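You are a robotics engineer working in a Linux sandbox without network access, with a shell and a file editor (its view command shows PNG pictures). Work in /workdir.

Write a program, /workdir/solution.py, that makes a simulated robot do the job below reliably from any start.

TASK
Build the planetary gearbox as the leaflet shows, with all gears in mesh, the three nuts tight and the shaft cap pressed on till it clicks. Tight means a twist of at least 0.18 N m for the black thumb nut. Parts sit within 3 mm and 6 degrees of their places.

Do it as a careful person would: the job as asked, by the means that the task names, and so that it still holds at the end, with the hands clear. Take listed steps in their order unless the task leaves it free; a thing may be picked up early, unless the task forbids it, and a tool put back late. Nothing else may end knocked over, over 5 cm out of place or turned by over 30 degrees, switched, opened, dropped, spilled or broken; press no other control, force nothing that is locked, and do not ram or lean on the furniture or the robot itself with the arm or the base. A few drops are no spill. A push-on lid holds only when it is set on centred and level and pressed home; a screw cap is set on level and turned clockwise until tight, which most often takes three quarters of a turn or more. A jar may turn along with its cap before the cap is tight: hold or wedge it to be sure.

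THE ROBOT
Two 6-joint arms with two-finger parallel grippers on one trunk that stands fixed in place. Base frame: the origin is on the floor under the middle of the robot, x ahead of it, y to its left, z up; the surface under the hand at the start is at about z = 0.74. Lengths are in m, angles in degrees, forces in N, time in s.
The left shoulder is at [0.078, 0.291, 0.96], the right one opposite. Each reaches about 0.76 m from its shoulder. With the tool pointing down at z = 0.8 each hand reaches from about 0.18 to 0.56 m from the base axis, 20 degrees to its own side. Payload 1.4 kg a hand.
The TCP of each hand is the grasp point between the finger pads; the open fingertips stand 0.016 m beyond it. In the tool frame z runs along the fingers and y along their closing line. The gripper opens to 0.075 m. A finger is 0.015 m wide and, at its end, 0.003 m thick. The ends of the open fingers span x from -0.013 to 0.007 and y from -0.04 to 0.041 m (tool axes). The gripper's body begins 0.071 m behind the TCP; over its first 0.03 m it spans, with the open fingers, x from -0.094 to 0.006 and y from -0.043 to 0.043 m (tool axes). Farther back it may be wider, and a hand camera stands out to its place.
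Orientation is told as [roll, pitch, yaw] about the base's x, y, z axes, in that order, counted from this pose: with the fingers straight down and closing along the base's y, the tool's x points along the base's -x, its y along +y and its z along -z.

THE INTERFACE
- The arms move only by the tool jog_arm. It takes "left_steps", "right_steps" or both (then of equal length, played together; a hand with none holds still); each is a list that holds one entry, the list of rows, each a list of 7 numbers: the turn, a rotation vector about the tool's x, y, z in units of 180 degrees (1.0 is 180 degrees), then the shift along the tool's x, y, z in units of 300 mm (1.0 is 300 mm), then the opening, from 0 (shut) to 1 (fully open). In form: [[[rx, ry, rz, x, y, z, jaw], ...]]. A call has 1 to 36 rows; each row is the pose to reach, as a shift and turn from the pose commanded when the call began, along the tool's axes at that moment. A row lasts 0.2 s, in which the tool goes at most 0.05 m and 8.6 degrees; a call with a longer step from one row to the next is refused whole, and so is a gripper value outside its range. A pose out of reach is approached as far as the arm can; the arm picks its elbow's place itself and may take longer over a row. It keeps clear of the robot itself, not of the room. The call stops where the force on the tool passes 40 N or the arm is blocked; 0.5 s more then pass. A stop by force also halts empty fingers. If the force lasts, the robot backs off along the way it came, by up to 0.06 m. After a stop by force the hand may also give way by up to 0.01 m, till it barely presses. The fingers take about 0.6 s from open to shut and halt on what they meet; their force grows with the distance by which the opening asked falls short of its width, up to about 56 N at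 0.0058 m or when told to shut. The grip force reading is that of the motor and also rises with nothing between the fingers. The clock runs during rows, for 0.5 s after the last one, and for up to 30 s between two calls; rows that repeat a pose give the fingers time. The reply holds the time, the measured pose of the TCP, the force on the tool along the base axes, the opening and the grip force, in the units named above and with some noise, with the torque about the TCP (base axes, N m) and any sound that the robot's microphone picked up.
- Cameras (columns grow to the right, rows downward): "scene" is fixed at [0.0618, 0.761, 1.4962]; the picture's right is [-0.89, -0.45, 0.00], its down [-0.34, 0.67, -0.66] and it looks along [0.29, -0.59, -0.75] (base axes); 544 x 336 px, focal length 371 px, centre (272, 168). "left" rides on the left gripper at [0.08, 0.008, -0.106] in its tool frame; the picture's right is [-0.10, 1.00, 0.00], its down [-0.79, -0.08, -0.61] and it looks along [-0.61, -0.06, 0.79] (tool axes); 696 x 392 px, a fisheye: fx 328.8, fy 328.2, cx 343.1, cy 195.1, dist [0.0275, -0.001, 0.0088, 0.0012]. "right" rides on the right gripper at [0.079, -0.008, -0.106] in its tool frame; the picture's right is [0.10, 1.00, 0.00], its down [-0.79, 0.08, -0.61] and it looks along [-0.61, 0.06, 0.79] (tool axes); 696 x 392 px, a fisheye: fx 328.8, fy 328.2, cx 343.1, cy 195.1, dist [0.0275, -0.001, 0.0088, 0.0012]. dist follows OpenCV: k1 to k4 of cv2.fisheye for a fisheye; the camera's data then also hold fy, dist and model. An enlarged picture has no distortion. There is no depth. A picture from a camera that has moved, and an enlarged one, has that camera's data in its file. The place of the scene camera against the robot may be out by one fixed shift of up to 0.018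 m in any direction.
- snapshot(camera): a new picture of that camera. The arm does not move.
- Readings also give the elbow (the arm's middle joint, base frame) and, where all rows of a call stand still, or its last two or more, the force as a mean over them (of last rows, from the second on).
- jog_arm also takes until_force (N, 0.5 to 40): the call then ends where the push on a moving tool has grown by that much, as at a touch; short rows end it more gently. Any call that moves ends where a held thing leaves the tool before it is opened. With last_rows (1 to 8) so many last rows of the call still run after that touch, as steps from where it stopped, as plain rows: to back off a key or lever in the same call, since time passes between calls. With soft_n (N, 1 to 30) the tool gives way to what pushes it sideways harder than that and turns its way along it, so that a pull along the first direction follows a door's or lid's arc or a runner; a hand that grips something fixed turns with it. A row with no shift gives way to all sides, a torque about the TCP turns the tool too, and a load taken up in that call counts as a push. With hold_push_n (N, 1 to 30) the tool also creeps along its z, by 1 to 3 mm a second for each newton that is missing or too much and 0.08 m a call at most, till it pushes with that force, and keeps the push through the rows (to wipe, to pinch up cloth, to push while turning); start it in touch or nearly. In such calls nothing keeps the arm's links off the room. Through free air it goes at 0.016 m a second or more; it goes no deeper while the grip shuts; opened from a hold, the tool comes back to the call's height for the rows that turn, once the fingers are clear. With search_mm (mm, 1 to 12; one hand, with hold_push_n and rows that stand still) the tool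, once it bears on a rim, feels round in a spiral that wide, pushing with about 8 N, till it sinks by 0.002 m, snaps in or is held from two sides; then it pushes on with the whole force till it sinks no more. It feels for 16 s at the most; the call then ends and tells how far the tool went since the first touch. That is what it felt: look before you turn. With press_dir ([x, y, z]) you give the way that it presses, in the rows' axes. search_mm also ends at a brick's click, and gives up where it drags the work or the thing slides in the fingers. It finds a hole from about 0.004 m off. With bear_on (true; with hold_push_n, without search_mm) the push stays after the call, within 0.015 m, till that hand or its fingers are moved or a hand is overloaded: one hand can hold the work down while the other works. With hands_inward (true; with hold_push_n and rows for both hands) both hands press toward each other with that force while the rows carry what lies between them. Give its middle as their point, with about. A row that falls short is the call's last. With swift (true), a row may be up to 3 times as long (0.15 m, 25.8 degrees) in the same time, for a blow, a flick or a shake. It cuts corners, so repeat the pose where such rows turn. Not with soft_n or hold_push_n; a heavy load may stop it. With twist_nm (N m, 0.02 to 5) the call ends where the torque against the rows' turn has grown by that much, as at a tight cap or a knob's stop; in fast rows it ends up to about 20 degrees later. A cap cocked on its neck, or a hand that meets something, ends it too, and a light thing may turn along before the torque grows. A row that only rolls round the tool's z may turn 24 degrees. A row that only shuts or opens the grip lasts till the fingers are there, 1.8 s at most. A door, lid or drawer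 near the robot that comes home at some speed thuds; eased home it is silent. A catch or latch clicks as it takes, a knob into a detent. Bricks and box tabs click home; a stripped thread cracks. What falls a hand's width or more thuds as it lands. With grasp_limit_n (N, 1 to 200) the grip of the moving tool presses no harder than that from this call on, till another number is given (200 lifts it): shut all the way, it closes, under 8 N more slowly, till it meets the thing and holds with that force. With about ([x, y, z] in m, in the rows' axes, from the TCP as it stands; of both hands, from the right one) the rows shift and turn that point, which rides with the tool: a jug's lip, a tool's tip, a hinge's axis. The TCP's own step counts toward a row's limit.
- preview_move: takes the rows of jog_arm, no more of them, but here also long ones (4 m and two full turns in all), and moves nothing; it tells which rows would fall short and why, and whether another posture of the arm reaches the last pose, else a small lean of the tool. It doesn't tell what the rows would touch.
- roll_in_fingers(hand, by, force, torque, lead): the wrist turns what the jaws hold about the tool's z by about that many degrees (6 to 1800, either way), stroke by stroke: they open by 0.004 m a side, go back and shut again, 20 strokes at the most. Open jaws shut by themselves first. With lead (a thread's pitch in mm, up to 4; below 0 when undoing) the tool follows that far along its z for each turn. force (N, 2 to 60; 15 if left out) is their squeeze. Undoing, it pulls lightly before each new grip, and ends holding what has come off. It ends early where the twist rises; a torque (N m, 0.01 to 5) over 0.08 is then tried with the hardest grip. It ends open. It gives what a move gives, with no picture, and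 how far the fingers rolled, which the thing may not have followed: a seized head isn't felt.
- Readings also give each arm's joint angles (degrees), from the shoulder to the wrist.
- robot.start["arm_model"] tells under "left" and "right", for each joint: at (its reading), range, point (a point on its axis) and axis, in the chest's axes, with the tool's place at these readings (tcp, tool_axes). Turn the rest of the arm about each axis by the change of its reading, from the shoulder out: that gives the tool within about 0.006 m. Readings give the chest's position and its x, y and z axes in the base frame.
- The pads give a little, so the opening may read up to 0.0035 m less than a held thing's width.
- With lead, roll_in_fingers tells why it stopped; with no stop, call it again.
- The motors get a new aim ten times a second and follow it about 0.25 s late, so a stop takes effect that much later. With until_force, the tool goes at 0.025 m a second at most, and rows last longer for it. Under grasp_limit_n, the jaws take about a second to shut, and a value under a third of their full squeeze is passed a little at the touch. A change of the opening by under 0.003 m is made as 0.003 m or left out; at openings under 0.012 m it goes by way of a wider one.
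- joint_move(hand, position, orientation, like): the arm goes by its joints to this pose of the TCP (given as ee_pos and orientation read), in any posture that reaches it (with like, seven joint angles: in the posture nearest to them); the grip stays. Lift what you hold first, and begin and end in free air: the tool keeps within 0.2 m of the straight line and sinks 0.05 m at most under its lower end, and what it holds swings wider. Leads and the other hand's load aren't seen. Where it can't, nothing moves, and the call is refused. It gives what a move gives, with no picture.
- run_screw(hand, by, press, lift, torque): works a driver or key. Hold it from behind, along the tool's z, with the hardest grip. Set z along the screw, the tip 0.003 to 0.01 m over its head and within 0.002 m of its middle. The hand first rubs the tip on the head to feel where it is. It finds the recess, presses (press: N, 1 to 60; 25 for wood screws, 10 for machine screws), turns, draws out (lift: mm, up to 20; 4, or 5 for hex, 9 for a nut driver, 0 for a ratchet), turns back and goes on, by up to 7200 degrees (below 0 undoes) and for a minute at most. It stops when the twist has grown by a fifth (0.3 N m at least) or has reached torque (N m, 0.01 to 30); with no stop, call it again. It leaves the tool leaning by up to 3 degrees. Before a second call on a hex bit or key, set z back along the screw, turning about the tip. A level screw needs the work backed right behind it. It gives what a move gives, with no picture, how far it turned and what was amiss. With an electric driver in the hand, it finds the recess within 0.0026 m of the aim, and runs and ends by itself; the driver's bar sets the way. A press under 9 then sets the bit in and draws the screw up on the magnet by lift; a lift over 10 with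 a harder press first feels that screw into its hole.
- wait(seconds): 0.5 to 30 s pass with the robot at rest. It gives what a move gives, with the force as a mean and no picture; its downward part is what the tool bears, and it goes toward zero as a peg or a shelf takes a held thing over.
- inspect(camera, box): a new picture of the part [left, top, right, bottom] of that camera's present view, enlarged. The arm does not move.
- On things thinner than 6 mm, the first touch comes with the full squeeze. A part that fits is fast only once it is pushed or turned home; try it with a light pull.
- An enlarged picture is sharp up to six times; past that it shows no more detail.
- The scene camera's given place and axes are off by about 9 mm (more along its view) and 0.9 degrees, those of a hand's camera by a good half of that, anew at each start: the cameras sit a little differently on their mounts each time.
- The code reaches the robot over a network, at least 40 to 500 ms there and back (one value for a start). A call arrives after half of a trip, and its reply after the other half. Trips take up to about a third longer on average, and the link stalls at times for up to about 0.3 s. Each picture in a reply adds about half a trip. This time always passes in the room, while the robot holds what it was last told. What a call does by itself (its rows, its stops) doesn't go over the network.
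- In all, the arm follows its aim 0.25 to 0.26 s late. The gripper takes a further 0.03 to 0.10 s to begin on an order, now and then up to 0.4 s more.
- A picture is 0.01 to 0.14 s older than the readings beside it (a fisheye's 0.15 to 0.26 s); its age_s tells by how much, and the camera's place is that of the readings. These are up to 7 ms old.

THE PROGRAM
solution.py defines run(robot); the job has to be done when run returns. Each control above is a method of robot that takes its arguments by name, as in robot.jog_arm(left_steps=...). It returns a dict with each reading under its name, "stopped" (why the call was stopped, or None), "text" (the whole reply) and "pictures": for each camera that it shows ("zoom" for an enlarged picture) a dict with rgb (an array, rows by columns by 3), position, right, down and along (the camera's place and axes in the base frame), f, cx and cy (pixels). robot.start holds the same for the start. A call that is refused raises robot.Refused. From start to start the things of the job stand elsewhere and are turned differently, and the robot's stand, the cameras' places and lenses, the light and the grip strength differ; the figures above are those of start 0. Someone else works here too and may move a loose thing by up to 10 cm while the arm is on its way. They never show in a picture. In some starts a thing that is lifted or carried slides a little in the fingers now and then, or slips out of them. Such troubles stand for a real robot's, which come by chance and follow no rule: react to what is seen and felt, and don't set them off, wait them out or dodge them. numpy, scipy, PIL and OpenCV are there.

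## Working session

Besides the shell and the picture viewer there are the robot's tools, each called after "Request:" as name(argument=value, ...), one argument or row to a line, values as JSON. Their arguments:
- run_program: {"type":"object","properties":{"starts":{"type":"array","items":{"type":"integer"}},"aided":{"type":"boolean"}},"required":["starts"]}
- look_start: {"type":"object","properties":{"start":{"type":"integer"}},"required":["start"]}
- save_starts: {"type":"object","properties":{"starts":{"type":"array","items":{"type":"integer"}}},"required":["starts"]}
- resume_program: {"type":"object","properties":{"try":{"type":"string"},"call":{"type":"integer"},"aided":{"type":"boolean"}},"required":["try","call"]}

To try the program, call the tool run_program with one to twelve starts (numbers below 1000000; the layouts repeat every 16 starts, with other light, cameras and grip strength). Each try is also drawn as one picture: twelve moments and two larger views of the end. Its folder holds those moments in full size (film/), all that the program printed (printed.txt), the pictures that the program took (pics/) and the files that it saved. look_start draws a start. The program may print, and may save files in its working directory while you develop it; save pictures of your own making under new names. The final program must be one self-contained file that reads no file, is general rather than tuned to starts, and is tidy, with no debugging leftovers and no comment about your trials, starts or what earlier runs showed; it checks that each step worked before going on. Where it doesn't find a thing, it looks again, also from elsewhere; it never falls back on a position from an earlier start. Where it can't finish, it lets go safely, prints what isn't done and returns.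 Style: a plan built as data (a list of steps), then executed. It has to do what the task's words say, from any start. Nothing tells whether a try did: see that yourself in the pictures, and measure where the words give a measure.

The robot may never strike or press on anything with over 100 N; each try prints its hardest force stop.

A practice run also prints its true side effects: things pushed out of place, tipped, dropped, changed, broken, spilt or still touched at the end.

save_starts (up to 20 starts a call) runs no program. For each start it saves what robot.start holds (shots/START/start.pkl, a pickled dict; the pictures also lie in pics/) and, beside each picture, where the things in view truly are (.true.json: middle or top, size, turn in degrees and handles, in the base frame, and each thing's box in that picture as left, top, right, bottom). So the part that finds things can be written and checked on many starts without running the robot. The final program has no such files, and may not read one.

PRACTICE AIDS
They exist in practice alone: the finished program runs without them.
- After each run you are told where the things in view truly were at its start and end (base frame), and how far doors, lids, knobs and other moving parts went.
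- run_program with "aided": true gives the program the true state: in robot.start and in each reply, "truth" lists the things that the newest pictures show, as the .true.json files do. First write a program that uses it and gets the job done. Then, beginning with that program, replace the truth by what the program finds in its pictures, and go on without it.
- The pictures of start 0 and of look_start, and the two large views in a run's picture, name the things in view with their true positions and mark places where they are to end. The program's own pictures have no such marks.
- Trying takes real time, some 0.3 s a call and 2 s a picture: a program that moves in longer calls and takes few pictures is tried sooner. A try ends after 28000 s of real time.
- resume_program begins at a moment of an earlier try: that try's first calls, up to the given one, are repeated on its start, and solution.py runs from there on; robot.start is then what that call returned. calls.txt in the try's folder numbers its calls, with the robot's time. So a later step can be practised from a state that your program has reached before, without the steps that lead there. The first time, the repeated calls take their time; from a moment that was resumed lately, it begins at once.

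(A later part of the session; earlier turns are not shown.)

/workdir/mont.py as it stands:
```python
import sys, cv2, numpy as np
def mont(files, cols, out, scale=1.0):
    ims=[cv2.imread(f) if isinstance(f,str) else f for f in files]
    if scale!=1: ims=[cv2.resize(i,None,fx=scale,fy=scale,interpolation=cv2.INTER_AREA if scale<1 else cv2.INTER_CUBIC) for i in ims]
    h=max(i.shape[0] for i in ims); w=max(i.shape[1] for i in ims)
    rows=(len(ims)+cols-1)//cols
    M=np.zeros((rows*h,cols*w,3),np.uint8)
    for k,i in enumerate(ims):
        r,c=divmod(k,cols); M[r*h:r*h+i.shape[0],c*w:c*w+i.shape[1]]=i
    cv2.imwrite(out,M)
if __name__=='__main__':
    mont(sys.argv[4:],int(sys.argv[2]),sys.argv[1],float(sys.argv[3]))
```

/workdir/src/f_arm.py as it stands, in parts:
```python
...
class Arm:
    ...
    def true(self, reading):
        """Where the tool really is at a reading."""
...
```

```bash
cd /workdir && cat src/h_scene.py src/k_fasten.py src/m_plan.py z_main.py hooks.py m_dev.py f1.py lg.py
```

```text
# ------------------------------------------------------------------ finding the parts and keeping track of them

GOOD_FIT, SURE_FIT = 0.5, 0.67
SAFE = TABLE + 150
SIZE_ERROR = 0.12
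UNKNOWN_PLACE = [8, 8, 2.5, 0.2, 0.2, 60]  # sigmas of shift and turn
PUSHED = [8, 8, 0.5, 0.1, 0.1, 10]
HOME_SPOTS = {"left": (400, 400), "right": (400, -200)}
SEARCH_SPOTS = [(440, 110), (540, -180), (520, 420), (320, -280), (320, 480), (320, 230), (320, -40), (640, -220), (580, 200),
                (480, -420), (600, -30), (460, 600)]
CALIBRATION_VIEWS = [(-70, 0, -10), (-30, 15, 15), (30, -15, 15), (70, 0, -10)]  # turn, bank, least tilt


class Scene:
    """The two arms, the parts that have been found, and those that are still missing."""

    def __init__(self, robot, kinds):
        self.belief = Belief()
        self.left, self.right = self.arms = [Arm(robot, side, self.belief) for side in ("left", "right")]
        self.bodies, self.missing = [], [Body(self.belief, kind) for kind in kinds]
        self.base = next(body for body in self.missing if body.kind == "base")
        self.sizes = {kind: self.belief.add([SIZE_ERROR])[0] for kind in SHAPES}
        self.working = None

    def use(self, arm):
        """Gets the other arm out of the way."""
        if arm is not self.working:
            self.park(self.right if arm is self.left else self.left)
            self.working = arm
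        return arm

    def park(self, arm):
        self.travel(arm, pose((270, 440 * arm.sign, TABLE + 225), attitude(30 * arm.sign, 0)))

    def travel(self, arm, end, level=SAFE, **options):
        """Goes up to a safe level, across, and down to a pose."""
        ends = [shifted(tool, UP * max(level - tool[2, 3], 0)) for tool in (arm.at(), end)]
        arm.trim = np.zeros(3)
        if arm.move(*ends, end, stride=30 if arm.load else 42, **options)["stopped"]:
            raise Trouble("the arm was stopped on its way")
        arm.take_bearings()

    def vantage(self, arm, point, distance, turn=0.0, bank=0.0, least_tilt=-10):
        """A pose at a safe height from which the camera sees a point clear of the fingers."""
        for tilt, farther in itertools.product(range(least_tilt, 50, 5), (0, 40, 80)):
            axes = attitude(arm.bearing(point) + turn, tilt, bank)
            tool = pose(point - axes @ ((distance + farther) * np.array([-0.33, 0, 0.944]) + arm.mount[:3, 3]), axes)
            if tool[2, 3] >= SAFE and arm.ease(tool) > 3:
                return tool
        return None

    def in_the_way(self, arm, body):
        """All that may hide a body from an arm's camera."""
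        here = body.at()[:3, 3]
        others = [(other.shape, other.at()) for other in self.bodies if other is not body]
        return [(shape, at) for shape, at in others if norm(at[:2, 3] - here[:2]) < 130] + hand_blocks(arm.at(), arm.gap)

    def apparent(self, arm, body):
        """A body's pose as a camera sees it: one that looks a little too small seems farther off."""
        at = body.at()
        ray = apply(at, UP * body.shape.height / 2) - arm.camera()[:3, 3]
        return shifted(at, ray * self.belief.mean[self.sizes[body.kind]] / body.shape.radius)

    def sight(self, arm, view, body):
        """Fits a body in a view. Returns the fit and a function that takes it into the belief."""
        view.camera, expected = arm.camera(), self.apparent(arm, body)
        slopes = self.belief.slopes(lambda: inverse(arm.camera()) @ self.apparent(arm, body),
                                    [*arm.slots(), *arm.mount_error, *body.slots(), self.sizes[body.kind]])
        ray = apply(inverse(expected), view.camera[:3, 3])
        before = slopes @ self.belief.spread @ slopes.T + spread_of(0.12, 0.05 + 4 / body.shape.radius)
        before[:3, :3] += np.outer(ray, ray) * (0.07 / body.shape.radius) ** 2
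        fit = best_fit(view, body.shape, expected, before, self.in_the_way(arm, body))
        return fit, lambda: self.belief.absorb(slopes, before, difference(fit.at, expected), fit.spread)

    def observe(self, arm, view, body):
        """Whether a body is seen about where it is believed to be; if so, the belief is sharpened."""
        fit, take = self.sight(arm, view, body)
        if fit.score >= GOOD_FIT:
            take()
        return fit.score >= GOOD_FIT

    def track(self, arm, view, body, drift):
        """Like observe, for a body that may have moved by about drift since it was last seen."""
        fit, take = self.sight(arm, view, body)
        if fit.score < SURE_FIT:
            spread = self.belief.spread.copy()
            self.belief.loosen(body.slot, drift)
            moved, take_moved = self.sight(arm, view, body)
            if moved.score > max(fit.score + 0.05, GOOD_FIT):
                fit, take = moved, take_moved
            else:
                self.belief.spread = spread
        if fit.score >= GOOD_FIT:
            take()
        return fit.score >= GOOD_FIT

    def lose(self, body):
        self.bodies.remove(body)
        self.missing.append(body)

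    def view_of(self, arm, body, extra=15):
        return arm.look(apply(body.at(), UP * body.shape.height / 3), max(body.shape.radius, body.shape.height / 2) + extra)

    def visit(self, arm, body, drift, distance=260, turn=0.0):
        """Goes to look at a body. Returns whether it was seen."""
        tool = self.vantage(arm, apply(body.at(), UP * body.shape.height / 3), distance, turn)
        if tool is not None:
            self.travel(self.use(arm), tool, rest=2)
        return tool is not None and self.track(arm, self.view_of(arm, body, 30), body, drift)

    def locate(self, body, drift):
        """Looks for a body about where it should be, from several sides; if that fails, it counts as missing."""
        arms = sorted(self.arms, key=lambda arm: norm(arm.shoulder - body.at()[:3, 3]) - 150 * (arm is self.working))
        if not any(self.visit(arm, body, drift, 240, turn) for arm in arms for turn in (0, 60, -60)):
            self.lose(body)
        return body in self.bodies

    def find_fingers(self, arm):
        """Learns how the camera sits from where it sees the open fingertips."""
        view = arm.look(apply(arm.at(), (0, 0, 8)), 52)
        slopes = self.belief.slopes(lambda: inverse(arm.camera()) @ arm.at(), arm.mount_error)
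        before = slopes @ self.belief.spread @ slopes.T + spread_of((0.5, 0.3, 0.5), 0.8)
        tips = Fingertips(arm.gap)
        fit = max((refine(view, tips, at, arm.at(), before, reach=2.5) for at in search(view, tips, arm.at(), 20, depth=18)),
                  key=lambda fit: fit.score)
        if fit.score >= GOOD_FIT:
            self.belief.absorb(slopes, before, difference(fit.at, arm.at()), fit.spread)

    def calibrate(self, arm, point):
        """Learns an arm's errors by looking at the largest part near a point from all sides."""
        near = [body for body in self.bodies if norm(body.at()[:2, 3] - point) < 230]
        for body in sorted(near, key=lambda body: norm(body.at()[:2, 3] - point) - 5 * body.shape.radius)[:1]:
            for turn, bank, tilt in CALIBRATION_VIEWS:
                tool = self.vantage(arm, body.at()[:3, 3], 290, turn, bank, tilt)
                if tool is not None:
                    self.travel(arm, tool, rest=2)
                    view = self.view_of(arm, body, 60)
                    for other in [body, *sorted(set(near) - {body}, key=lambda other: -other.shape.radius)]:
                        if view.inside(view.project(other.at()[:3, 3]), 50):
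                            self.observe(arm, view, other)

    def discover(self, arm, spot, kinds=SHAPES, turn=0.0):
        """Looks down on a spot of the table and takes in the missing parts round it."""
        spot = np.r_[spot, TABLE]
        tool = self.vantage(arm, spot, 350, turn - 0.7 * arm.bearing(spot), least_tilt=10)
        if tool is None:
            return
        self.travel(self.use(arm), tool, rest=2)
        for colour, width, seen in sorted(Overview(arm).spots(), key=lambda found: -found[1]):
            point, eye = apply(arm.camera(), seen), arm.camera()[:3, 3]
            wanted = {body.kind: body for body in self.missing if body.kind in kinds and body.shape.colour == colour
                      and body.shape.radius < width < 2.2 * body.shape.radius + body.shape.height + 8}
            known = "base" not in wanted and any(self.shows_at(body, colour, point, eye) for body in self.bodies)
            if wanted and not known and norm(point - spot) < 240:
                self.identify(arm, point, list(wanted.values()))

    @staticmethod
    def shows_at(body, colour, point, eye):
        """Whether a known body accounts for a patch of colour."""
        ray = (eye - point) / (eye - point)[2]
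        heights = body.at()[2, 3] + np.linspace(0, body.shape.height, 5) - point[2]
        miss = norm((point + np.outer(heights, ray) - body.at()[:3, 3])[:, :2]).min()
        return miss < (0.5 * body.shape.radius + 12 if colour == body.shape.colour else body.shape.radius)

    def identify(self, arm, point, wanted):
        """Looks closer at a patch of colour and takes it for the wanted part that fits it best, if any does."""
        view = arm.look(point, max(body.shape.radius + body.shape.height / 3 for body in wanted) + 25)
        trials = []
        for body in wanted:
            middle = view.on_level(view.project(point), TABLE + 2 + min(body.shape.height / 2, 0.3 * body.shape.radius + 12))
            body.attach(None, upright((*middle[:2], TABLE + 2.5), yaw_of(body.at())), UNKNOWN_PLACE)
            trials.append((*self.sight(arm, view, body), body))
        for fit, _, body in sorted(trials, key=lambda trial: -trial[0].score):
            if (fit.score >= GOOD_FIT + 0.05 and fit.count > 0.55 * len(Outline(view, body.shape, fit.at).points)
                    and has_its_colour(view, body.shape, fit.at)):
                body.attach(None, upright((*fit.at[:2, 3], TABLE + 2.5), yaw_of(fit.at)), [20, 20, 2.5, 0.2, 0.2, 5])
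                if self.observe(arm, view, body):
                    self.missing.remove(body)
                    self.bodies.append(body)
                    body.met = True
                return

    def arm_for(self, point):
        return min(self.arms, key=lambda arm: norm(arm.shoulder[:2] - point[:2]))

    def look_for(self, kinds, turn=0.0):
        """Searches the table for the missing parts of some kinds, first where they were last."""
        lasts = [body.at()[:2, 3] for body in self.missing if body.kind in kinds and body.met]
        for spot in [*lasts, *sorted(SEARCH_SPOTS, key=lambda spot: norm(lasts[0] - spot) if lasts else 0)]:
            if any(body.kind in kinds for body in self.missing):
                self.discover(self.arm_for(spot), spot, kinds, turn)

    def find(self, kind):
        """Makes sure that every part of a kind is known, searching from other sides if need be."""
        for turn in (0, 50, -50):
            self.look_for([kind], turn)
        if any(body.kind == kind for body in self.missing):
            raise Trouble(f"a {kind} isn't to be found")

    def survey(self):
        """Learns both arms' errors and finds the whole kit."""
        for arm in (self.right, self.left):
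            self.use(arm).set_opening(JAW)
            spot = HOME_SPOTS[arm.side]
            self.travel(arm, self.vantage(arm, np.r_[spot, TABLE], 350), rest=2)
            self.find_fingers(arm)
            self.discover(arm, spot, set(SHAPES) - {"base"})
            self.calibrate(arm, spot)
        self.find("base")
        for arm in self.arms:
            self.visit(arm, self.base, PUSHED, 300)
        self.look_for(SHAPES)
# ------------------------------------------------------------------ nuts and cap

THREAD, PITCH = 6.0, 1.0  # how far a nut runs down its post, and how far in a turn
TWIST = 0.3  # N m
STROKE_STEP, LONGEST_STROKE, LAST_STROKES = 7.5, 165.0, 30.0
BEAR_DOWN = 11.0  # how far below a nut the hand aims to hold the gearbox still with its weight
OPEN_TO_SWING = 20.0


class Fitter(Workshop):
    """Adds the moves that make things fast."""

    def best_stroke(self, nut):
        """The arm, the grip and the falling yaws of the longest stroke round a nut."""
        room, seat = Room([body for body in self.bodies if body is not nut]), nut.seat
        xy, _, width, tips = GRIPS["nut"][0]
        strokes = []
        for arm, tilt in itertools.product(self.arms, TILTS[:5]):
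            grip = Grip(xy, 90, width, tips, tilt, OPEN_TO_SWING)
            yaws = arm.bearing(seat.at(0)[:3, 3]) - yaw_of(seat.at(0)) + np.arange(LONGEST_STROKE / 2, -90, -STROKE_STEP)
            free = [room.rate(arm, seat.at(yaw, -THREAD) @ grip.hold, grip.opening, 0.5)[0] < 2 for yaw in yaws]
            for is_free, run in itertools.groupby(zip(free, yaws), key=lambda pair: pair[0]):
                run = [yaw for _, yaw in run]
                if is_free and len(run) > 4:
                    strokes.append((len(run) - abs(tilt - 10) / 6 + (arm is self.working), arm, grip, run))
        if not strokes:
            raise Trouble("no hand has room to turn the nut")
        return max(strokes, key=lambda stroke: stroke[0])[1:]

    def tighten(self):
        """Turns the last nut down its thread, stroke by stroke, until it twice withstands the twist."""
        nut = self.seated[-1]
        seat, (arm, grip, yaws) = nut.seat, self.best_stroke(nut)
        dlog("STROKE", arm.side, grip.tilt, yaws[0], yaws[-1])

        def tool(yaw, above=0.0):
            return seat.at(yaw, nut.local()[2, 3] - seat.place[2] + above) @ grip.hold

        self.use(arm).opening = grip.opening
        self.travel(arm, tool(yaws[0], 25), rest=2)
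        self.watch(arm, seat, nut)
        arm.move(tool(yaws[0]), stride=8, rest=2)
        withstood = 0
        for stroke in itertools.count():
            arm.set_opening(0)
            if not arm.holds(grip.width):
                raise Trouble("the grip on the nut missed")
            to_go = 360 * THREAD / PITCH - nut.wound
            last = withstood or to_go < 2 * STROKE_STEP
            if last:
                arm.move(tool(yaws[0], -BEAR_DOWN), stride=4, rest=2)
            ahead = [yaw for yaw in yaws[1:] if yaws[0] - yaw < (LAST_STROKES + 1 if last else to_go)]
            reply = arm.move(*(tool(yaw, -BEAR_DOWN if last else -1.5) for yaw in ahead),
                             swing=4 if last else 8, dwell=0, twist_nm=TWIST)
            turn = wrap(-yaw_of(inverse(seat.at(yaws[0])) @ arm.at() @ inverse(grip.hold)) - 90) + 90
            withstood = withstood + 1 if reply["stopped"] else 0
            dlog("stroke", stroke, "to go %.0f" % to_go, "by %.1f" % turn, withstood, reply["stopped"], nut.local()[2, 3])
            nut.wound += turn
            nut.anchor = nut.anchor @ upright(-UP * PITCH * turn / 360, -turn)
            back = [tool(yaw) for yaw in np.linspace(yaws[0] - turn, yaws[0], int(abs(turn) / 21) + 2)]
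            arm.follow([*back[:1] * (3 if last else 0), grip.opening, *back[1:]], rest=2, swift=True)
            arm.take_bearings()
            if last or stroke % 4 == 3:
                before = yaw_of(self.base.at())
                self.belief.loosen(nut.slot, [0, 0, 0.3, 0, 0, 9])
                self.watch(arm, seat, nut)
                withstood += wrap(before - yaw_of(self.base.at())) > 4
                if norm(difference(arm.aim(), tool(yaws[0]))) > 3:
                    arm.move(tool(yaws[0]), stride=8, rest=2)
            if withstood >= 2 or to_go < -540:
                break
        self.rise(arm)
        dlog("tight at", nut.local()[:3, 3])
        if withstood < 2 or nut.local()[2, 3] > seat.place[2] - THREAD + 1.5:
            raise Trouble("the nut doesn't come tight")

    def clicked(self):
        return any("snap" in sound or "click" in sound for arm in self.arms for sound in arm.heard)

    def press_cap(self):
        """Presses the cap, which rests on the shaft, straight down until it clicks."""
        cap = self.seated[-1]
        if self.clicked():
            return
        for _, _, arm, grip in takings(self.arms, self.bodies, [cap])[:1]:
            self.grasp(arm, cap, grip)
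            held = arm.at()
            for depth in (10, 16, 22):
                if not self.clicked():
                    arm.move(shifted(held, -depth * UP), stride=2.5, rest=3)
            arm.follow([*arm.line(arm.aim(), held, 5, 7), held, grip.width + OPEN_TO_LEAVE], rest=0)
            self.rise(arm)
        if not self.clicked():
            raise Trouble("the cap hasn't clicked")
# ------------------------------------------------------------------ the plan

BETWEEN_POSTS = [a + b for a in THIRDS for b in (47, 60, 73)]


def on_posts(z):
    return lambda shop: [Seat(shop.base, np.r_[polar(POST_CIRCLE, a), z], ANY_YAW, POST_TOP) for a in THIRDS]


def on_shaft(z, yaws=ANY_YAW):
    return lambda shop: [Seat(shop.base, z * UP, yaws, SHAFT_TOP)]


def over_posts(z):
    return lambda shop: [Seat(shop.base, z * UP, THIRDS, POST_TOP)]


def last_seated(shop, kind):
    return [body for body in shop.seated if body.kind == kind][-1]


def on_pins(kind, z):
    """Planets on a carrier's pins, turned so that their teeth meet the gaps of the ring."""
    def seats(shop):
        host = last_seated(shop, kind)
        phase = -3 * yaw_of(host.local())
        return [Seat(host, np.r_[polar(PIN_CIRCLE, a), z], phase + np.arange(0, 360, 30), z + 18, True) for a in THIRDS]
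    return seats


def between_planets(kind, z):
    """A sun gear on the shaft, turned so that its teeth meet the gaps of a carrier's planets."""
    return lambda shop: [Seat(shop.base, z * UP, 4 * yaw_of(last_seated(shop, kind).local()) + np.arange(0, 360, 30), SHAFT_TOP, True)]


def on_hexagon(shop):
    return [Seat(last_seated(shop, "sun"), 36 * UP, range(30, 360, 60), 47)]


PLAN = [  # what is done, by which move, and with what
    ("finding the parts", Fitter.survey),
    ("standing the base within reach", Fitter.stand_base),
    *3 * [("a spacer on a post", Fitter.fit, "spacer", on_posts(14))],
    ("the red carrier on the shaft", Fitter.fit, "red carrier", on_shaft(14, BETWEEN_POSTS)),
    ("the lower ring gear", Fitter.fit, "ring", over_posts(24)),
    *3 * [("a lower planet", Fitter.fit, "planet", on_pins("red carrier", 10))],
    ("the yellow carrier", Fitter.fit, "yellow carrier", between_planets("red carrier", 24)),
    ("the upper ring gear", Fitter.fit, "ring", over_posts(52)),
    *3 * [("an upper planet", Fitter.fit, "planet", on_pins("yellow carrier", 28))],
    ("the sun gear", Fitter.fit, "sun", between_planets("yellow carrier", 52)),
    ("the bridge", Fitter.fit, "bridge", over_posts(80)),
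    *3 * [("a nut on a post", Fitter.fit, "nut", on_posts(94)), ("tightening a nut", Fitter.tighten)],
    ("the crank", Fitter.fit, "crank", on_hexagon),
    ("the cap on the shaft", Fitter.fit, "cap", on_shaft(99.5)),
    ("pressing the cap home", Fitter.press_cap),
]
KIT = ["base", *(step[2] for step in PLAN if step[1] is Fitter.fit)]
ATTEMPTS = 8


def perform(shop, name, move, *details):
    """Does one step, setting things right and trying again after a trouble. Returns whether it is done."""
    for attempt in range(ATTEMPTS):
        try:
            if attempt:
                shop.recover()
            move(shop, *details)
            return True
        except (Trouble, shop.left.robot.Refused) as trouble:
            print(f"{name}: {trouble}")
    return False


def run(robot):
    shop, steps = Fitter(robot, KIT), list(PLAN)
    while steps and perform(shop, *steps[0]):
        steps.pop(0)
    shop.leave()
    print("not done: " + ", ".join(step[0] for step in steps) if steps else "the gearbox is built")
# ---- dev hooks (not part of the final program)
import os, pickle, sys, time, types, io
np.set_printoptions(precision=2, suppress=True, linewidth=170)
class DEV: calls=0; n=0; views=[]; log=None; t=0.0; keep=False
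def dlog(*a):
    if DEV.log is None: DEV.log=open('dev.txt','w',buffering=1)
    print(f'[{DEV.calls} {DEV.t:.0f}s]',*a,file=DEV.log)
class Counting:
    def __init__(s,robot): s.r=robot; s.start=robot.start; s.Refused=robot.Refused
    def __getattr__(s,name):
        def call(**kw):
            DEV.calls+=1
            r=getattr(s.r,name)(**kw); DEV.t=r.get('time',DEV.t); DEV.last=r
            if name not in ('inspect','snapshot'):
                side=kw.get('hand') or ('left' if 'left_steps' in kw else 'right')
                opts={k:v for k,v in kw.items() if not k.endswith('_steps')}; rows=kw.get(side+'_steps',[[]])[0]
                extra=[l for l in r['text'].split('\n') if not l.startswith(('left_','right_','time','chest','left joints allow','right joints allow'))]
                dlog('  ',name,side,len(rows),opts or '',np.array(r[side+'_ee_pos'])*1000,r[side+'_orientation'],'F',r[side+'_contact_force'],'T',r[side+'_wrist_torque'],'gap %.1f'%(1000*r[side+'_finger_gap']),r[side+'_finger_force'],' | '.join(extra)[:300])
            if 'truth' in r: DEV.truth=r['truth']
            return r
        return call
def overlay(view,shape,at,others,name):
    im=np.ascontiguousarray((255*(view.rgb[...,::-1]/255)**0.7).astype(np.uint8)); o=Outline(view,shape,at,others)
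    for p,w in zip(o.pixels,o.weight): cv2.circle(im,tuple(int(v) for v in p*16),16,(0,255,0) if w>0.5 else (255,0,255),-1,cv2.LINE_AA,4)
    cv2.putText(im,name,(5,24),0,0.8,(255,255,255),2); os.makedirs('fits',exist_ok=True); cv2.imwrite('fits/'+name.replace(' ','_')+'.jpg',im,[1,80])
_sight=Scene.sight
def sight(self,arm,view,body):
    t=time.time(); exp=body.at(); fit,take=_sight(self,arm,view,body); DEV.n+=1
    name=f'{DEV.n:04d} c{DEV.calls} {body.kind} {fit.score:.2f}'
    dlog(f'fit {DEV.n}',arm.side[0],body.kind,f'score {fit.score:.2f} n {fit.count} d',difference(fit.at,exp),'at',fit.at[:3,3],f'yaw {yaw_of(fit.at):.1f} ({time.time()-t:.1f}s)')
    oth=self.in_the_way(arm,body); overlay(view,body.shape,fit.at,oth,name)
    if DEV.keep and body.kind in DEV.keep: DEV.views.append(dict(n=DEV.n,kind=body.kind,rgb=view.rgb.astype(np.uint8),f=view.f,c=view.centre,cam=view.camera,at=fit.at,exp=exp,tool=arm.at(),gap=arm.gap,score=fit.score))
    return fit,take
Scene.sight=sight
_ff=Scene.find_fingers
def ff(self,arm):
    lk=arm.look; got=[]
    arm.look=lambda *a:(got.append(lk(*a)),got[-1])[1]
    _ff(self,arm); del arm.look; v=got[0]; v.camera=arm.camera(); overlay(v,Fingertips(arm.gap),arm.at(),(),f'0000 tips {arm.side}')
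    dlog('mount',arm.side,self.belief.mean[arm.mount_error])
Scene.find_fingers=ff
def dump(scene):
    sd=np.sqrt(np.diag(scene.belief.spread))
    for a in scene.arms: dlog(a.side,'errors',scene.belief.mean[a.errors],'sd',sd[a.errors],'mount',scene.belief.mean[a.mount_error],sd[a.mount_error])
    for b in scene.bodies: dlog(' ',b.kind,b.at()[:3,3],'yaw %.1f'%yaw_of(b.at()),sd[b.slot])
    dlog('sizes',{k:round(float(scene.belief.mean[i]),2) for k,i in scene.sizes.items()})
    dlog('missing',[b.kind for b in scene.missing])
class Saver(pickle.Pickler):
    def persistent_id(s,o):
        if isinstance(o,Counting): return ('robot',)
        if isinstance(o,Shape) and any(v is o for v in SHAPES.values()): return ('shape',next(k for k,v in SHAPES.items() if v is o))
        if isinstance(o,type) and globals().get(o.__name__) is o and o.__module__==Scene.__module__: return ('class',o.__name__)
def save(obj,name):
    with open(name,'wb') as f: Saver(f).dump((obj,DEV.calls,DEV.n))
def restore(name,robot):
    class U(pickle.Unpickler):
        def persistent_load(s,p): return robot if p[0]=='robot' else SHAPES[p[1]] if p[0]=='shape' else globals()[p[1]]
    obj,DEV.calls,DEV.n=U(open(name,'rb')).load(); return obj
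_follow=Arm.follow
def follow(self,path,rest=1,**o):
    r=_follow(self,path,rest,**o); want=self.command
    if len(path)>1: dlog('     lag',self.reading[:3,3]-want[:3,3],rotvec(self.reading[:3,:3]@want[:3,:3].T),'trim',self.trim[:2])
    return r
Arm.follow=follow
import traceback
def truth_line():
    t=getattr(DEV,'truth',None)
    return '; '.join(f"{x['name']} {np.array(x.get('middle',x.get('top')))*1000}" for x in t) if t else ''
def run(robot):
    robot=Counting(robot)
    cfg=dict(resume=None,stop=99,extra=None,keep=(),attempts=4); cfg['t0']=robot.start.get('time',999); exec(open('/workdir/cfg.py').read(),cfg); DEV.keep=cfg['keep']
    if cfg['resume']:
        Arm.heard=[]
        shop=restore('/workdir/runs/'+cfg['resume'],robot)
        for a in shop.arms:
            if a.side+'_ee_pos' in robot.start: a.read(robot.start)
        if cfg.get('fix'): exec(open('/workdir/'+cfg['fix']).read(),globals()); fix(shop)
    else: shop=Fitter(robot,KIT); shop.k=0
    ok=True
    while ok and shop.k<min(cfg['stop'],len(PLAN)):
        name,move,*details=PLAN[shop.k]; ok=False
        for attempt in range(getattr(shop,'attempt',0),cfg['attempts']):
            shop.attempt=attempt; save(shop,f'state_{shop.k:02d}_c{DEV.calls}.pkl'); dlog('STEP',shop.k,name,attempt or '')
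            try:
                if attempt: shop.recover()
                move(shop,*details); ok=True; break
            except (Trouble,robot.Refused) as e:
                print(DEV.calls,name,':',e); dlog('TROUBLE',repr(e))
        shop.k+=ok; shop.attempt=0
        if shop.k==1: dump(shop)
    save(shop,f'state_{shop.k:02d}_c{DEV.calls}.pkl')
    if cfg['extra']: exec(open('/workdir/'+cfg['extra']).read(),globals()); extra(shop,robot)
    dump(shop); shop.leave()
    if DEV.keep: pickle.dump(DEV.views,open('views.pkl','wb'))
    print('steps done',shop.k,'of',len(PLAN),'cpu %.0f'%time.process_time())
def fix(shop):
    shop.__class__=Fitter
    shop.sizes={k:shop.belief.add([SIZE_ERROR])[0] for k in SHAPES}
    for a in shop.arms: a.command=a.reading
    for b in list(shop.seated):
        if b.kind not in TURNING:
            p=b.local()[:3,3]; z={'spacer':14,'ring':24 if p[2]<40 else 52,'bridge':80}[b.kind]
            xy=min((polar(62,a) for a in THIRDS),key=lambda q:norm(q-p[:2])) if b.kind=='spacer' else (0,0)
            shop.base.shape=shop.base.shape.joined(b.shape,upright((*xy,z))); shop.bodies.remove(b)
    for b in [b for b in shop.bodies if b.kind=='nut']: b.attach(None,shifted(b.at(),UP*(744-b.at()[2,3])),[3,3,1,.2,.2,5])
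    shop.vacant=[(upright((x,y,744)),17.2) for x in (337,405) for y in (-12,-80,-148)]+[(upright((505,-170,744),8),71),(upright((341,321,744),8),39),(upright((360,480,744),8),71)]; shop.k=23
    for a in shop.arms: a.trim=np.zeros(3); a.heard=[]; a.grip=None; a.adrift=False
    for b in shop.bodies+shop.seated: b.met=True; b.seat=None; b.wound=0.0
"""lg.py RUN [-s] [from to]  compact log; -s = summary lines only"""
import sys,re,glob
a=sys.argv[1:]; short='-s' in a; a=[x for x in a if x!='-s']
run=sorted(glob.glob(f'/workdir/runs/{a[0]}*'))[-1]; lo=int(a[1]) if len(a)>1 else 0; hi=int(a[2]) if len(a)>2 else 1e9
for l in open(run+'/dev.txt'):
    m=re.match(r'\[(\d+) ',l)
    if not m or not lo<=int(m[1])<=hi: continue
    if short and ('jog_arm' in l and 'stop' not in l.lower() and 'sound' not in l.lower() or re.search(r'\] +(fit \d+ .* score (0\.[6-9]|1\.)|(left|right) errors|[a-z ]+ \[.*yaw)',l)): continue
    l=re.sub(r' +',' ',l.replace('jog_arm ','').replace(', ',' ').replace('[ ','[').replace("'",'')); l=re.sub(r' \(\d+\.\ds\)','',l); l=re.sub(r'(\.\d)\d(?=[ \]])',r'\1',l) if ' fit ' not in l and ' T [' not in l else l
    print(l.rstrip()[:260])
```

```bash
cd /workdir && ls runs | tail -30 && ls shots/0 && python -c "
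import json
for s in range(16):
    import glob
    seen={}
    for f in glob.glob(f'shots/{s}/pics/*.true.json'):
        d=json.load(open(f))
        for t in (d if isinstance(d,list) else d.get('things',d)):
            if 'tray' in t['name'] or 'cap' in t['name'] or 'crank' in t['name']: seen[t['name']]=t
    print(s,[(k,[round(1000*x) for x in v.get('middle',v.get('top'))],[round(1000*x) for x in v['size']],v.get('turn')) for k,v in seen.items()])
"
```

```text
006_start14
006_start3
008_start12
009_start16
010_start16
011_start16
012_start16
013_start16
014_start16
015_start16
016_start16
017_start16
018_start16
019_start16
020_start16
021_start16
022_start16
023_start16
024_start17
025_start16
025_start18
026_start16
027_start19
027_start20
027_start21
027_start22
028_start16
029_start19
030_start19
031_start16
pics
start.pklTraceback (most recent call last):
  File "<string>", line 10, in <module>
    print(s,[(k,[round(1000*x) for x in v.get('middle',v.get('top'))],[round(1000*x) for x in v['size']],v.get('turn')) for k,v in seen.items()])
                                        ~~~~~^^^^^^^^^^^^^^^^^^^^^^^
TypeError: 'NoneType' object is not iterable
```

```bash
cd /workdir && python -c "
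import json,glob
f=sorted(glob.glob('shots/0/pics/*.true.json'))
print(f)
d=json.load(open(f[-1]))
print(str(d)[:3000])
"; ls runs/031_start16 runs/031_start16/film; ls runs/031_start16/fits | head -80
```

```text
['shots/0/pics/000_left.true.json', 'shots/0/pics/000_right.true.json', 'shots/0/pics/000_scene.true.json']
{'time_s': 0.0, 'things': [{'name': 'gearbox base', 'centre': [0.459, 0.153, 0.795], 'size': [0.15, 0.15, 0.11], 'yaw': -80.0, 'tilt': 0, 'foot_top_z': [0.74, 0.85], 'box': [223, 114, 277, 172]}, {'name': 'red planet carrier', 'centre': [0.341, 0.321, 0.758], 'size': [0.069, 0.062, 0.028], 'yaw': -81.0, 'tilt': 0, 'foot_top_z': [0.744, 0.772], 'box': [242, 193, 271, 220]}, {'name': 'yellow planet carrier', 'centre': [0.511, 0.327, 0.767], 'size': [0.069, 0.062, 0.046], 'yaw': -106.0, 'tilt': 0, 'foot_top_z': [0.744, 0.79], 'box': [180, 166, 207, 193]}, {'name': 'ring gear', 'centre': [0.36, 0.48, 0.758], 'size': [0.123, 0.124, 0.028], 'yaw': -119.0, 'tilt': 0, 'foot_top_z': [0.744, 0.772], 'box': [190, 235, 250, 294]}, {'name': 'planet gear', 'centre': [0.337, -0.01, 0.753], 'size': [0.034, 0.034, 0.019], 'yaw': -90.0, 'tilt': 0, 'foot_top_z': [0.744, 0.763], 'box': [308, 122, 320, 132]}, {'name': 'planet gear', 'centre': [0.337, -0.078, 0.753], 'size': [0.034, 0.034, 0.019], 'yaw': -73.0, 'tilt': 0, 'foot_top_z': [0.744, 0.763], 'box': [317, 108, 328, 118]}, {'name': 'planet gear', 'centre': [0.337, -0.146, 0.753], 'size': [0.034, 0.034, 0.019], 'yaw': -56.0, 'tilt': 0, 'foot_top_z': [0.744, 0.763], 'box': [325, 95, 336, 104]}, {'name': 'ring gear', 'centre': [0.509, 0.492, 0.758], 'size': [0.123, 0.124, 0.028], 'yaw': -91.0, 'tilt': 0, 'foot_top_z': [0.744, 0.772], 'box': [134, 215, 190, 270]}, {'name': 'planet gear', 'centre': [0.405, -0.014, 0.753],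 'size': [0.034, 0.034, 0.019], 'yaw': -81.0, 'tilt': 0, 'foot_top_z': [0.744, 0.763], 'box': [288, 114, 299, 124]}, {'name': 'planet gear', 'centre': [0.405, -0.082, 0.753], 'size': [0.034, 0.034, 0.019], 'yaw': -64.0, 'tilt': 0, 'foot_top_z': [0.744, 0.763], 'box': [297, 101, 308, 111]}, {'name': 'planet gear', 'centre': [0.405, -0.15, 0.753], 'size': [0.034, 0.034, 0.019], 'yaw': -47.0, 'tilt': 0, 'foot_top_z': [0.744, 0.763], 'box': [306, 89, 317, 98]}, {'name': 'sun gear', 'centre': [0.34, -0.22, 0.767], 'size': [0.033, 0.033, 0.047], 'yaw': -90.0, 'tilt': 0, 'foot_top_z': [0.744, 0.791], 'box': [333, 75, 344, 91]}, {'name': 'gearbox bridge', 'centre': [0.512, -0.185, 0.748], 'size': [0.125, 0.111, 0.008], 'yaw': -82.0, 'tilt': 0, 'foot_top_z': [0.744, 0.752]}, {'name': 'crank handle', 'centre': [0.551, -0.074, 0.76], 'size': [0.058, 0.03, 0.032], 'yaw': -148.0, 'tilt': 0, 'foot_top_z': [0.744, 0.776], 'box': [250, 87, 269, 99]}, {'name': 'white spacer', 'centre': [0.404, 0.389, 0.749], 'size': [0.016, 0.016, 0.01], 'yaw': -91.0, 'tilt': 0, 'foot_top_z': [0.744, 0.754], 'box': [217, 218, 225, 226]}, {'name': 'white spacer', 'centre': [0.425, 0.341, 0.749], 'size': [0.016, 0.016, 0.01], 'yaw': -91.0, 'tilt': 0, 'foot_top_z': [0.744, 0.754], 'box': [221, 200, 228, 208]}]}
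runs/031_start16:
calls.txt
dev.txt
film
film.png
fits
pics
printed.txt
solution.py
state_23_c337.pkl
state_24_c356.pkl
state_24_c361.pkl
state_24_c369.pkl
state_24_c380.pkl
state_24_c382.pkl
state_25_c471.pkl
state_26_c479.pkl

runs/031_start16/film:
00_584s.png
01_615s.png
02_653s.png
03_688s.png
04_724s.png
05_765s.png
06_765s.png
07_808s.png
08_851s.png
09_897s.png
10_945s.png
11_956s.png
0376_c339_crank_0.82.jpg
0377_c344_base_0.78.jpg
0378_c344_sun_0.72.jpg
0379_c344_crank_0.81.jpg
0380_c346_base_0.76.jpg
0381_c346_sun_0.67.jpg
0382_c346_crank_0.80.jpg
0383_c348_base_0.74.jpg
0384_c348_sun_0.66.jpg
0385_c348_sun_0.66.jpg
0386_c348_crank_0.81.jpg
0387_c350_base_0.74.jpg
0388_c350_sun_0.69.jpg
0389_c350_crank_0.82.jpg
0390_c352_base_0.75.jpg
0391_c352_sun_0.68.jpg
0392_c352_crank_0.81.jpg
0393_c356_base_0.76.jpg
0394_c356_sun_0.79.jpg
0395_c356_crank_0.79.jpg
0396_c359_cap_0.70.jpg
0397_c365_base_0.66.jpg
0398_c365_base_0.66.jpg
0399_c367_cap_0.70.jpg
0400_c373_base_0.65.jpg
0401_c373_base_0.65.jpg
0402_c375_cap_0.69.jpg
0403_c380_base_0.16.jpg
0404_c380_base_0.22.jpg
0405_c386_base_0.16.jpg
0406_c386_base_0.19.jpg
0407_c388_base_0.15.jpg
0408_c388_base_0.19.jpg
0409_c390_base_0.16.jpg
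0410_c390_base_0.18.jpg
0411_c393_base_0.12.jpg
0412_c393_base_0.24.jpg
0413_c395_base_0.09.jpg
0414_c395_base_0.20.jpg
0415_c397_base_0.13.jpg
0416_c397_base_0.20.jpg
0417_c405_base_0.30.jpg
0418_c409_base_0.38.jpg
0419_c413_base_0.19.jpg
0420_c446_base_0.75.jpg
0421_c446_base_0.80.jpg
0422_c450_cap_0.70.jpg
0423_c450_cap_0.71.jpg
0424_c454_cap_0.74.jpg
0425_c459_base_0.75.jpg
0426_c459_cap_0.87.jpg
0427_c461_base_0.76.jpg
0428_c461_cap_0.88.jpg
0429_c463_base_0.77.jpg
0430_c463_cap_0.86.jpg
0431_c465_base_0.74.jpg
0432_c465_cap_0.85.jpg
0433_c471_base_0.75.jpg
0434_c471_cap_0.68.jpg
0435_c474_cap_0.68.jpg
```

View /workdir/runs/031_start16/fits/0396_c359_cap_0.70.jpg

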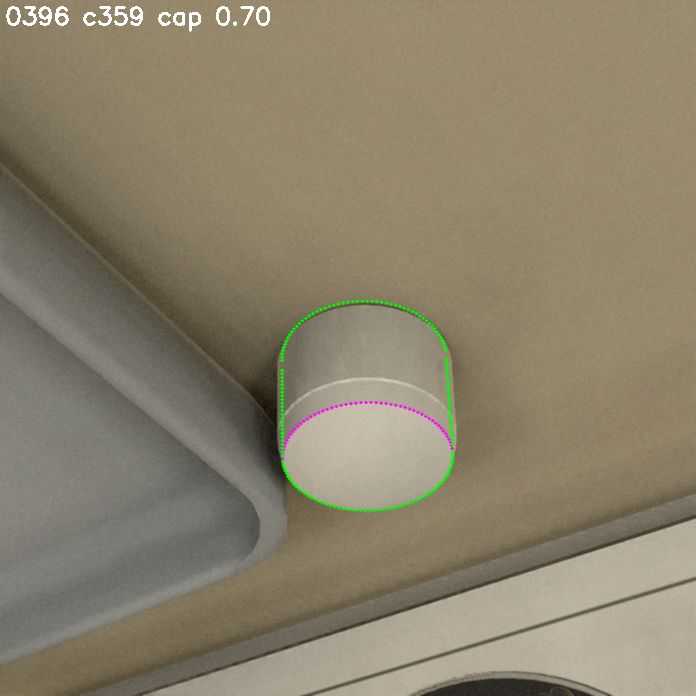

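```bash
cd /workdir && ls v | tail -30; python mont.py v/scenes_a.png 4 0.9 $(for s in 0 1 2 3 4 5 6 7 8 9 10 11 12 13 14 15; do echo shots/$s/pics/000_scene.png; done); python lg.py 031 355 382 | grep -vE ' crept| lag '
```

```text
a.jpg
m.png
m2.png
m3.png
[355 618s] right 5 [370.5 108.2 894. ] [0.0 -17.8 48.6] F [0.4 1.1 0.7] T [-0.01 0.01 -0.02] gap 22.1 0.1
[356 618s] fit 393 r base score 0.76 n 1787 d [0.61 -0.31 0.1 0. -0.05 0.04] at [383.02 151.29 739.1 ] yaw 9.6
[356 618s] fit 394 r sun score 0.79 n 208 d [0. -0.01 -0.36 -0.19 0.21 0.5 ] at [382.6 151.38 790.8 ] yaw -28.1
[356 618s] fit 395 r crank score 0.79 n 357 d [0.37 -0.08 0.28 -0.17 0.17 -2.47] at [382.4 150.94 827.41] yaw -120.6
[356 618s] sits crank [-0.0 -0.0 -0. -0.1 0.1 0. ]
[356 618s] STEP 24 the cap on the shaft
[356 618s] WAY (left 28 33) cost 2.6 None
[357 624s] right 18 [265.3 -434.8 969.5] [-2.0 3.0 -27.9] F [-2.2 0.5 -0.3] T [0.0 0.01 0.01] gap 22.1 0.0
[358 629s] left 21 [581.4 37.1 807. ] [0.6 -31.4 -26.1] F [0.4 0.5 1.4] T [0.03 0.03 0.02] gap 33.4 0.0
[359 629s] fit 396 l cap score 0.70 n 211 d [3.12 -1. -2.43 0.07 0.06 0.05] at [587.26 48.21 738.36] yaw -10.4
[360 632s] left 8 {until_force: 30} [581.5 36.5 771.3] [0.5 -31.6 -26.2] F [2.0 -1.1 1.3] T [0.08 0.04 0.05] gap 33.4 0.2
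[361 638s] left 1 [582.8 36.5 771.9] [0.3 -31.7 -24.6] F [-2.9 0.3 1.5] T [0.23 -0.04 0.36] gap 21.8 56.1
[361 638s] TROUBLE Trouble(the grip on the cap missed)
[361 638s] STEP 24 the cap on the shaft 1
[362 639s] left 1 [582.5 36.1 771.8] [0.4 -31.7 -25.6] F [-2.6 1.3 0.7] T [-0.02 -0.09 0.08] gap 29.8 0.0
[363 642s] left 13 [584.6 35.8 902.4] [0.4 -32.1 -25.7] F [5.4 -3.2 1.4] T [-0.01 0.01 -0.02] gap 29.8 0.0
[364 645s] left 11 [395.6 125.1 895.2] [0.3 7.4 -26.0] F [4.9 -1.9 0.6] T [0.03 0.01 -0.01] gap 29.8 0.0
[365 645s] fit 397 l base score 0.66 n 2205 d [-1.2 1.48 0.42 -0.11 0.17 -0.13] at [381.09 152.61 739.47] yaw 9.5
[365 645s] fit 398 l base score 0.66 n 2208 d [-1.19 1.38 0.46 -0.2 0.14 -0.15] at [381.12 152.52 739.52] yaw 9.5
[365 645s] WAY (left 28 33) cost 2.8 None
[366 653s] left 14 [578.6 39.2 806.1] [0.6 -31.4 -26.4] F [-0.1 0.5 1.8] T [0.02 0.02 -0.02] gap 32.9 0.1
[367 653s] fit 399 l cap score 0.70 n 213 d [2.22 0.02 -1.18 0.08 -0. 5.47] at [588.19 48.77 738.3 ] yaw -4.9
[368 656s] left 8 {until_force: 30} [580.9 38.8 771.5] [0.3 -31.2 -20.9] F [-2.0 2.3 1.9] T [0.04 0.03 -0.02] gap 32.9 0.0
[369 662s] left 1 [581.4 39.2 771.5] [0.0 -31.3 -19.2] F [-3.8 0.3 2.4] T [0.37 0.0 0.49] gap 21.8 55.8
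[369 662s] TROUBLE Trouble(the grip on the cap missed)
[369 662s] STEP 24 the cap on the shaft 2
[370 663s] left 1 [581.5 39.5 771. ] [0.1 -31.3 -20.2] F [1.2 -1.9 0.3] T [0.04 0.01 0.07] gap 29.8 0.0
[371 666s] left 13 [583.9 41.4 899.8] [0.2 -31.5 -20.2] F [3.5 -1.4 0.7] T [0.0 -0.07 0.04] gap 29.8 0.1
[372 668s] left 10 [396.7 128.9 897.1] [0.3 7.2 -25.8] F [5.0 -2.2 -0.6] T [0.04 0.01 0.02] gap 29.8 0.1
[373 668s] fit 400 l base score 0.65 n 2199 d [-0.5 0.17 0.4 -0.15 0.12 -0.16] at [381.33 152.29 739.45] yaw 9.5
[373 668s] fit 401 l base score 0.65 n 2203 d [-0.5 0.11 0.44 -0.21 0.11 -0.18] at [381.35 152.23 739.49] yaw 9.5
[373 668s] WAY (left 28 33) cost 3.0 None
[374 676s] left 14 [581.9 40.1 805.8] [0.2 -31.3 -20.9] F [0.2 1.0 0.4] T [-0.07 0.03 -0.02] gap 32.9 0.2
[375 676s] fit 402 l cap score 0.69 n 214 d [0.83 0.14 -1.28 0.11 0.02 -0.25] at [587.93 49.48 738.07] yaw -5.2
[376 679s] left 8 {until_force: 30} [582.6 38.3 771.2] [0.2 -31.2 -21.0] F [0.2 -0.9 1.6] T [0.0 0.05 0.0] gap 32.9 0.1
[377 685s] left 1 [582.9 39. 771.6] [0.2 -31.3 -19.8] F [-0.3 -1.1 1.4] T [0.35 0.02 0.32] gap 21.6 55.4
[378 688s] left 13 [581.8 41.7 893.8] [0.3 -30.9 -18.3] F [-7.3 2.4 -3.0] T [0.26 -0.21 0.46] gap 21.4 55.9
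[379 692s] left 19 [386.6 134.6 897. ] [-3.5 -32.2 -2.6] F [-0.1 -3.8 -1.8] T [0.25 -0.27 0.27] gap 21.1 55.8
[380 692s] fit 403 l base score 0.16 n 943 d [0.03 0.4 0.1 0.02 -0.02 -0.01] at [381.73 152.75 739.17] yaw 9.6
[380 692s] fit 404 l base score 0.22 n 619 d [-10.37 27.2 -2.7 0.16 0.23 -27.44] at [367. 177.46 736.46] yaw -17.8
[380 692s] TROUBLE Trouble("the gearbox isnt seen where it was")
[380 692s] STEP 24 the cap on the shaft 3
[381 700s] left 12 [325.3 -13.1 892.8] [1.5 -28.5 -16.6] F [-1.6 0.5 -1.8] T [0.46 -0.05 -0.13] gap 20.6 55.7
[382 702s] left 7 [331.6 -28.5 794.6] [-1.8 -31.0 -13.6] F [-0.3 -0.1 2.2] T [0.01 0.01 0.01] gap 0.0 43.4 heard: thud thud
[382 702s] TROUBLE Trouble(the cap has slipped from the fingers)
[382 702s] STEP 24 the cap on the shaft 4
```

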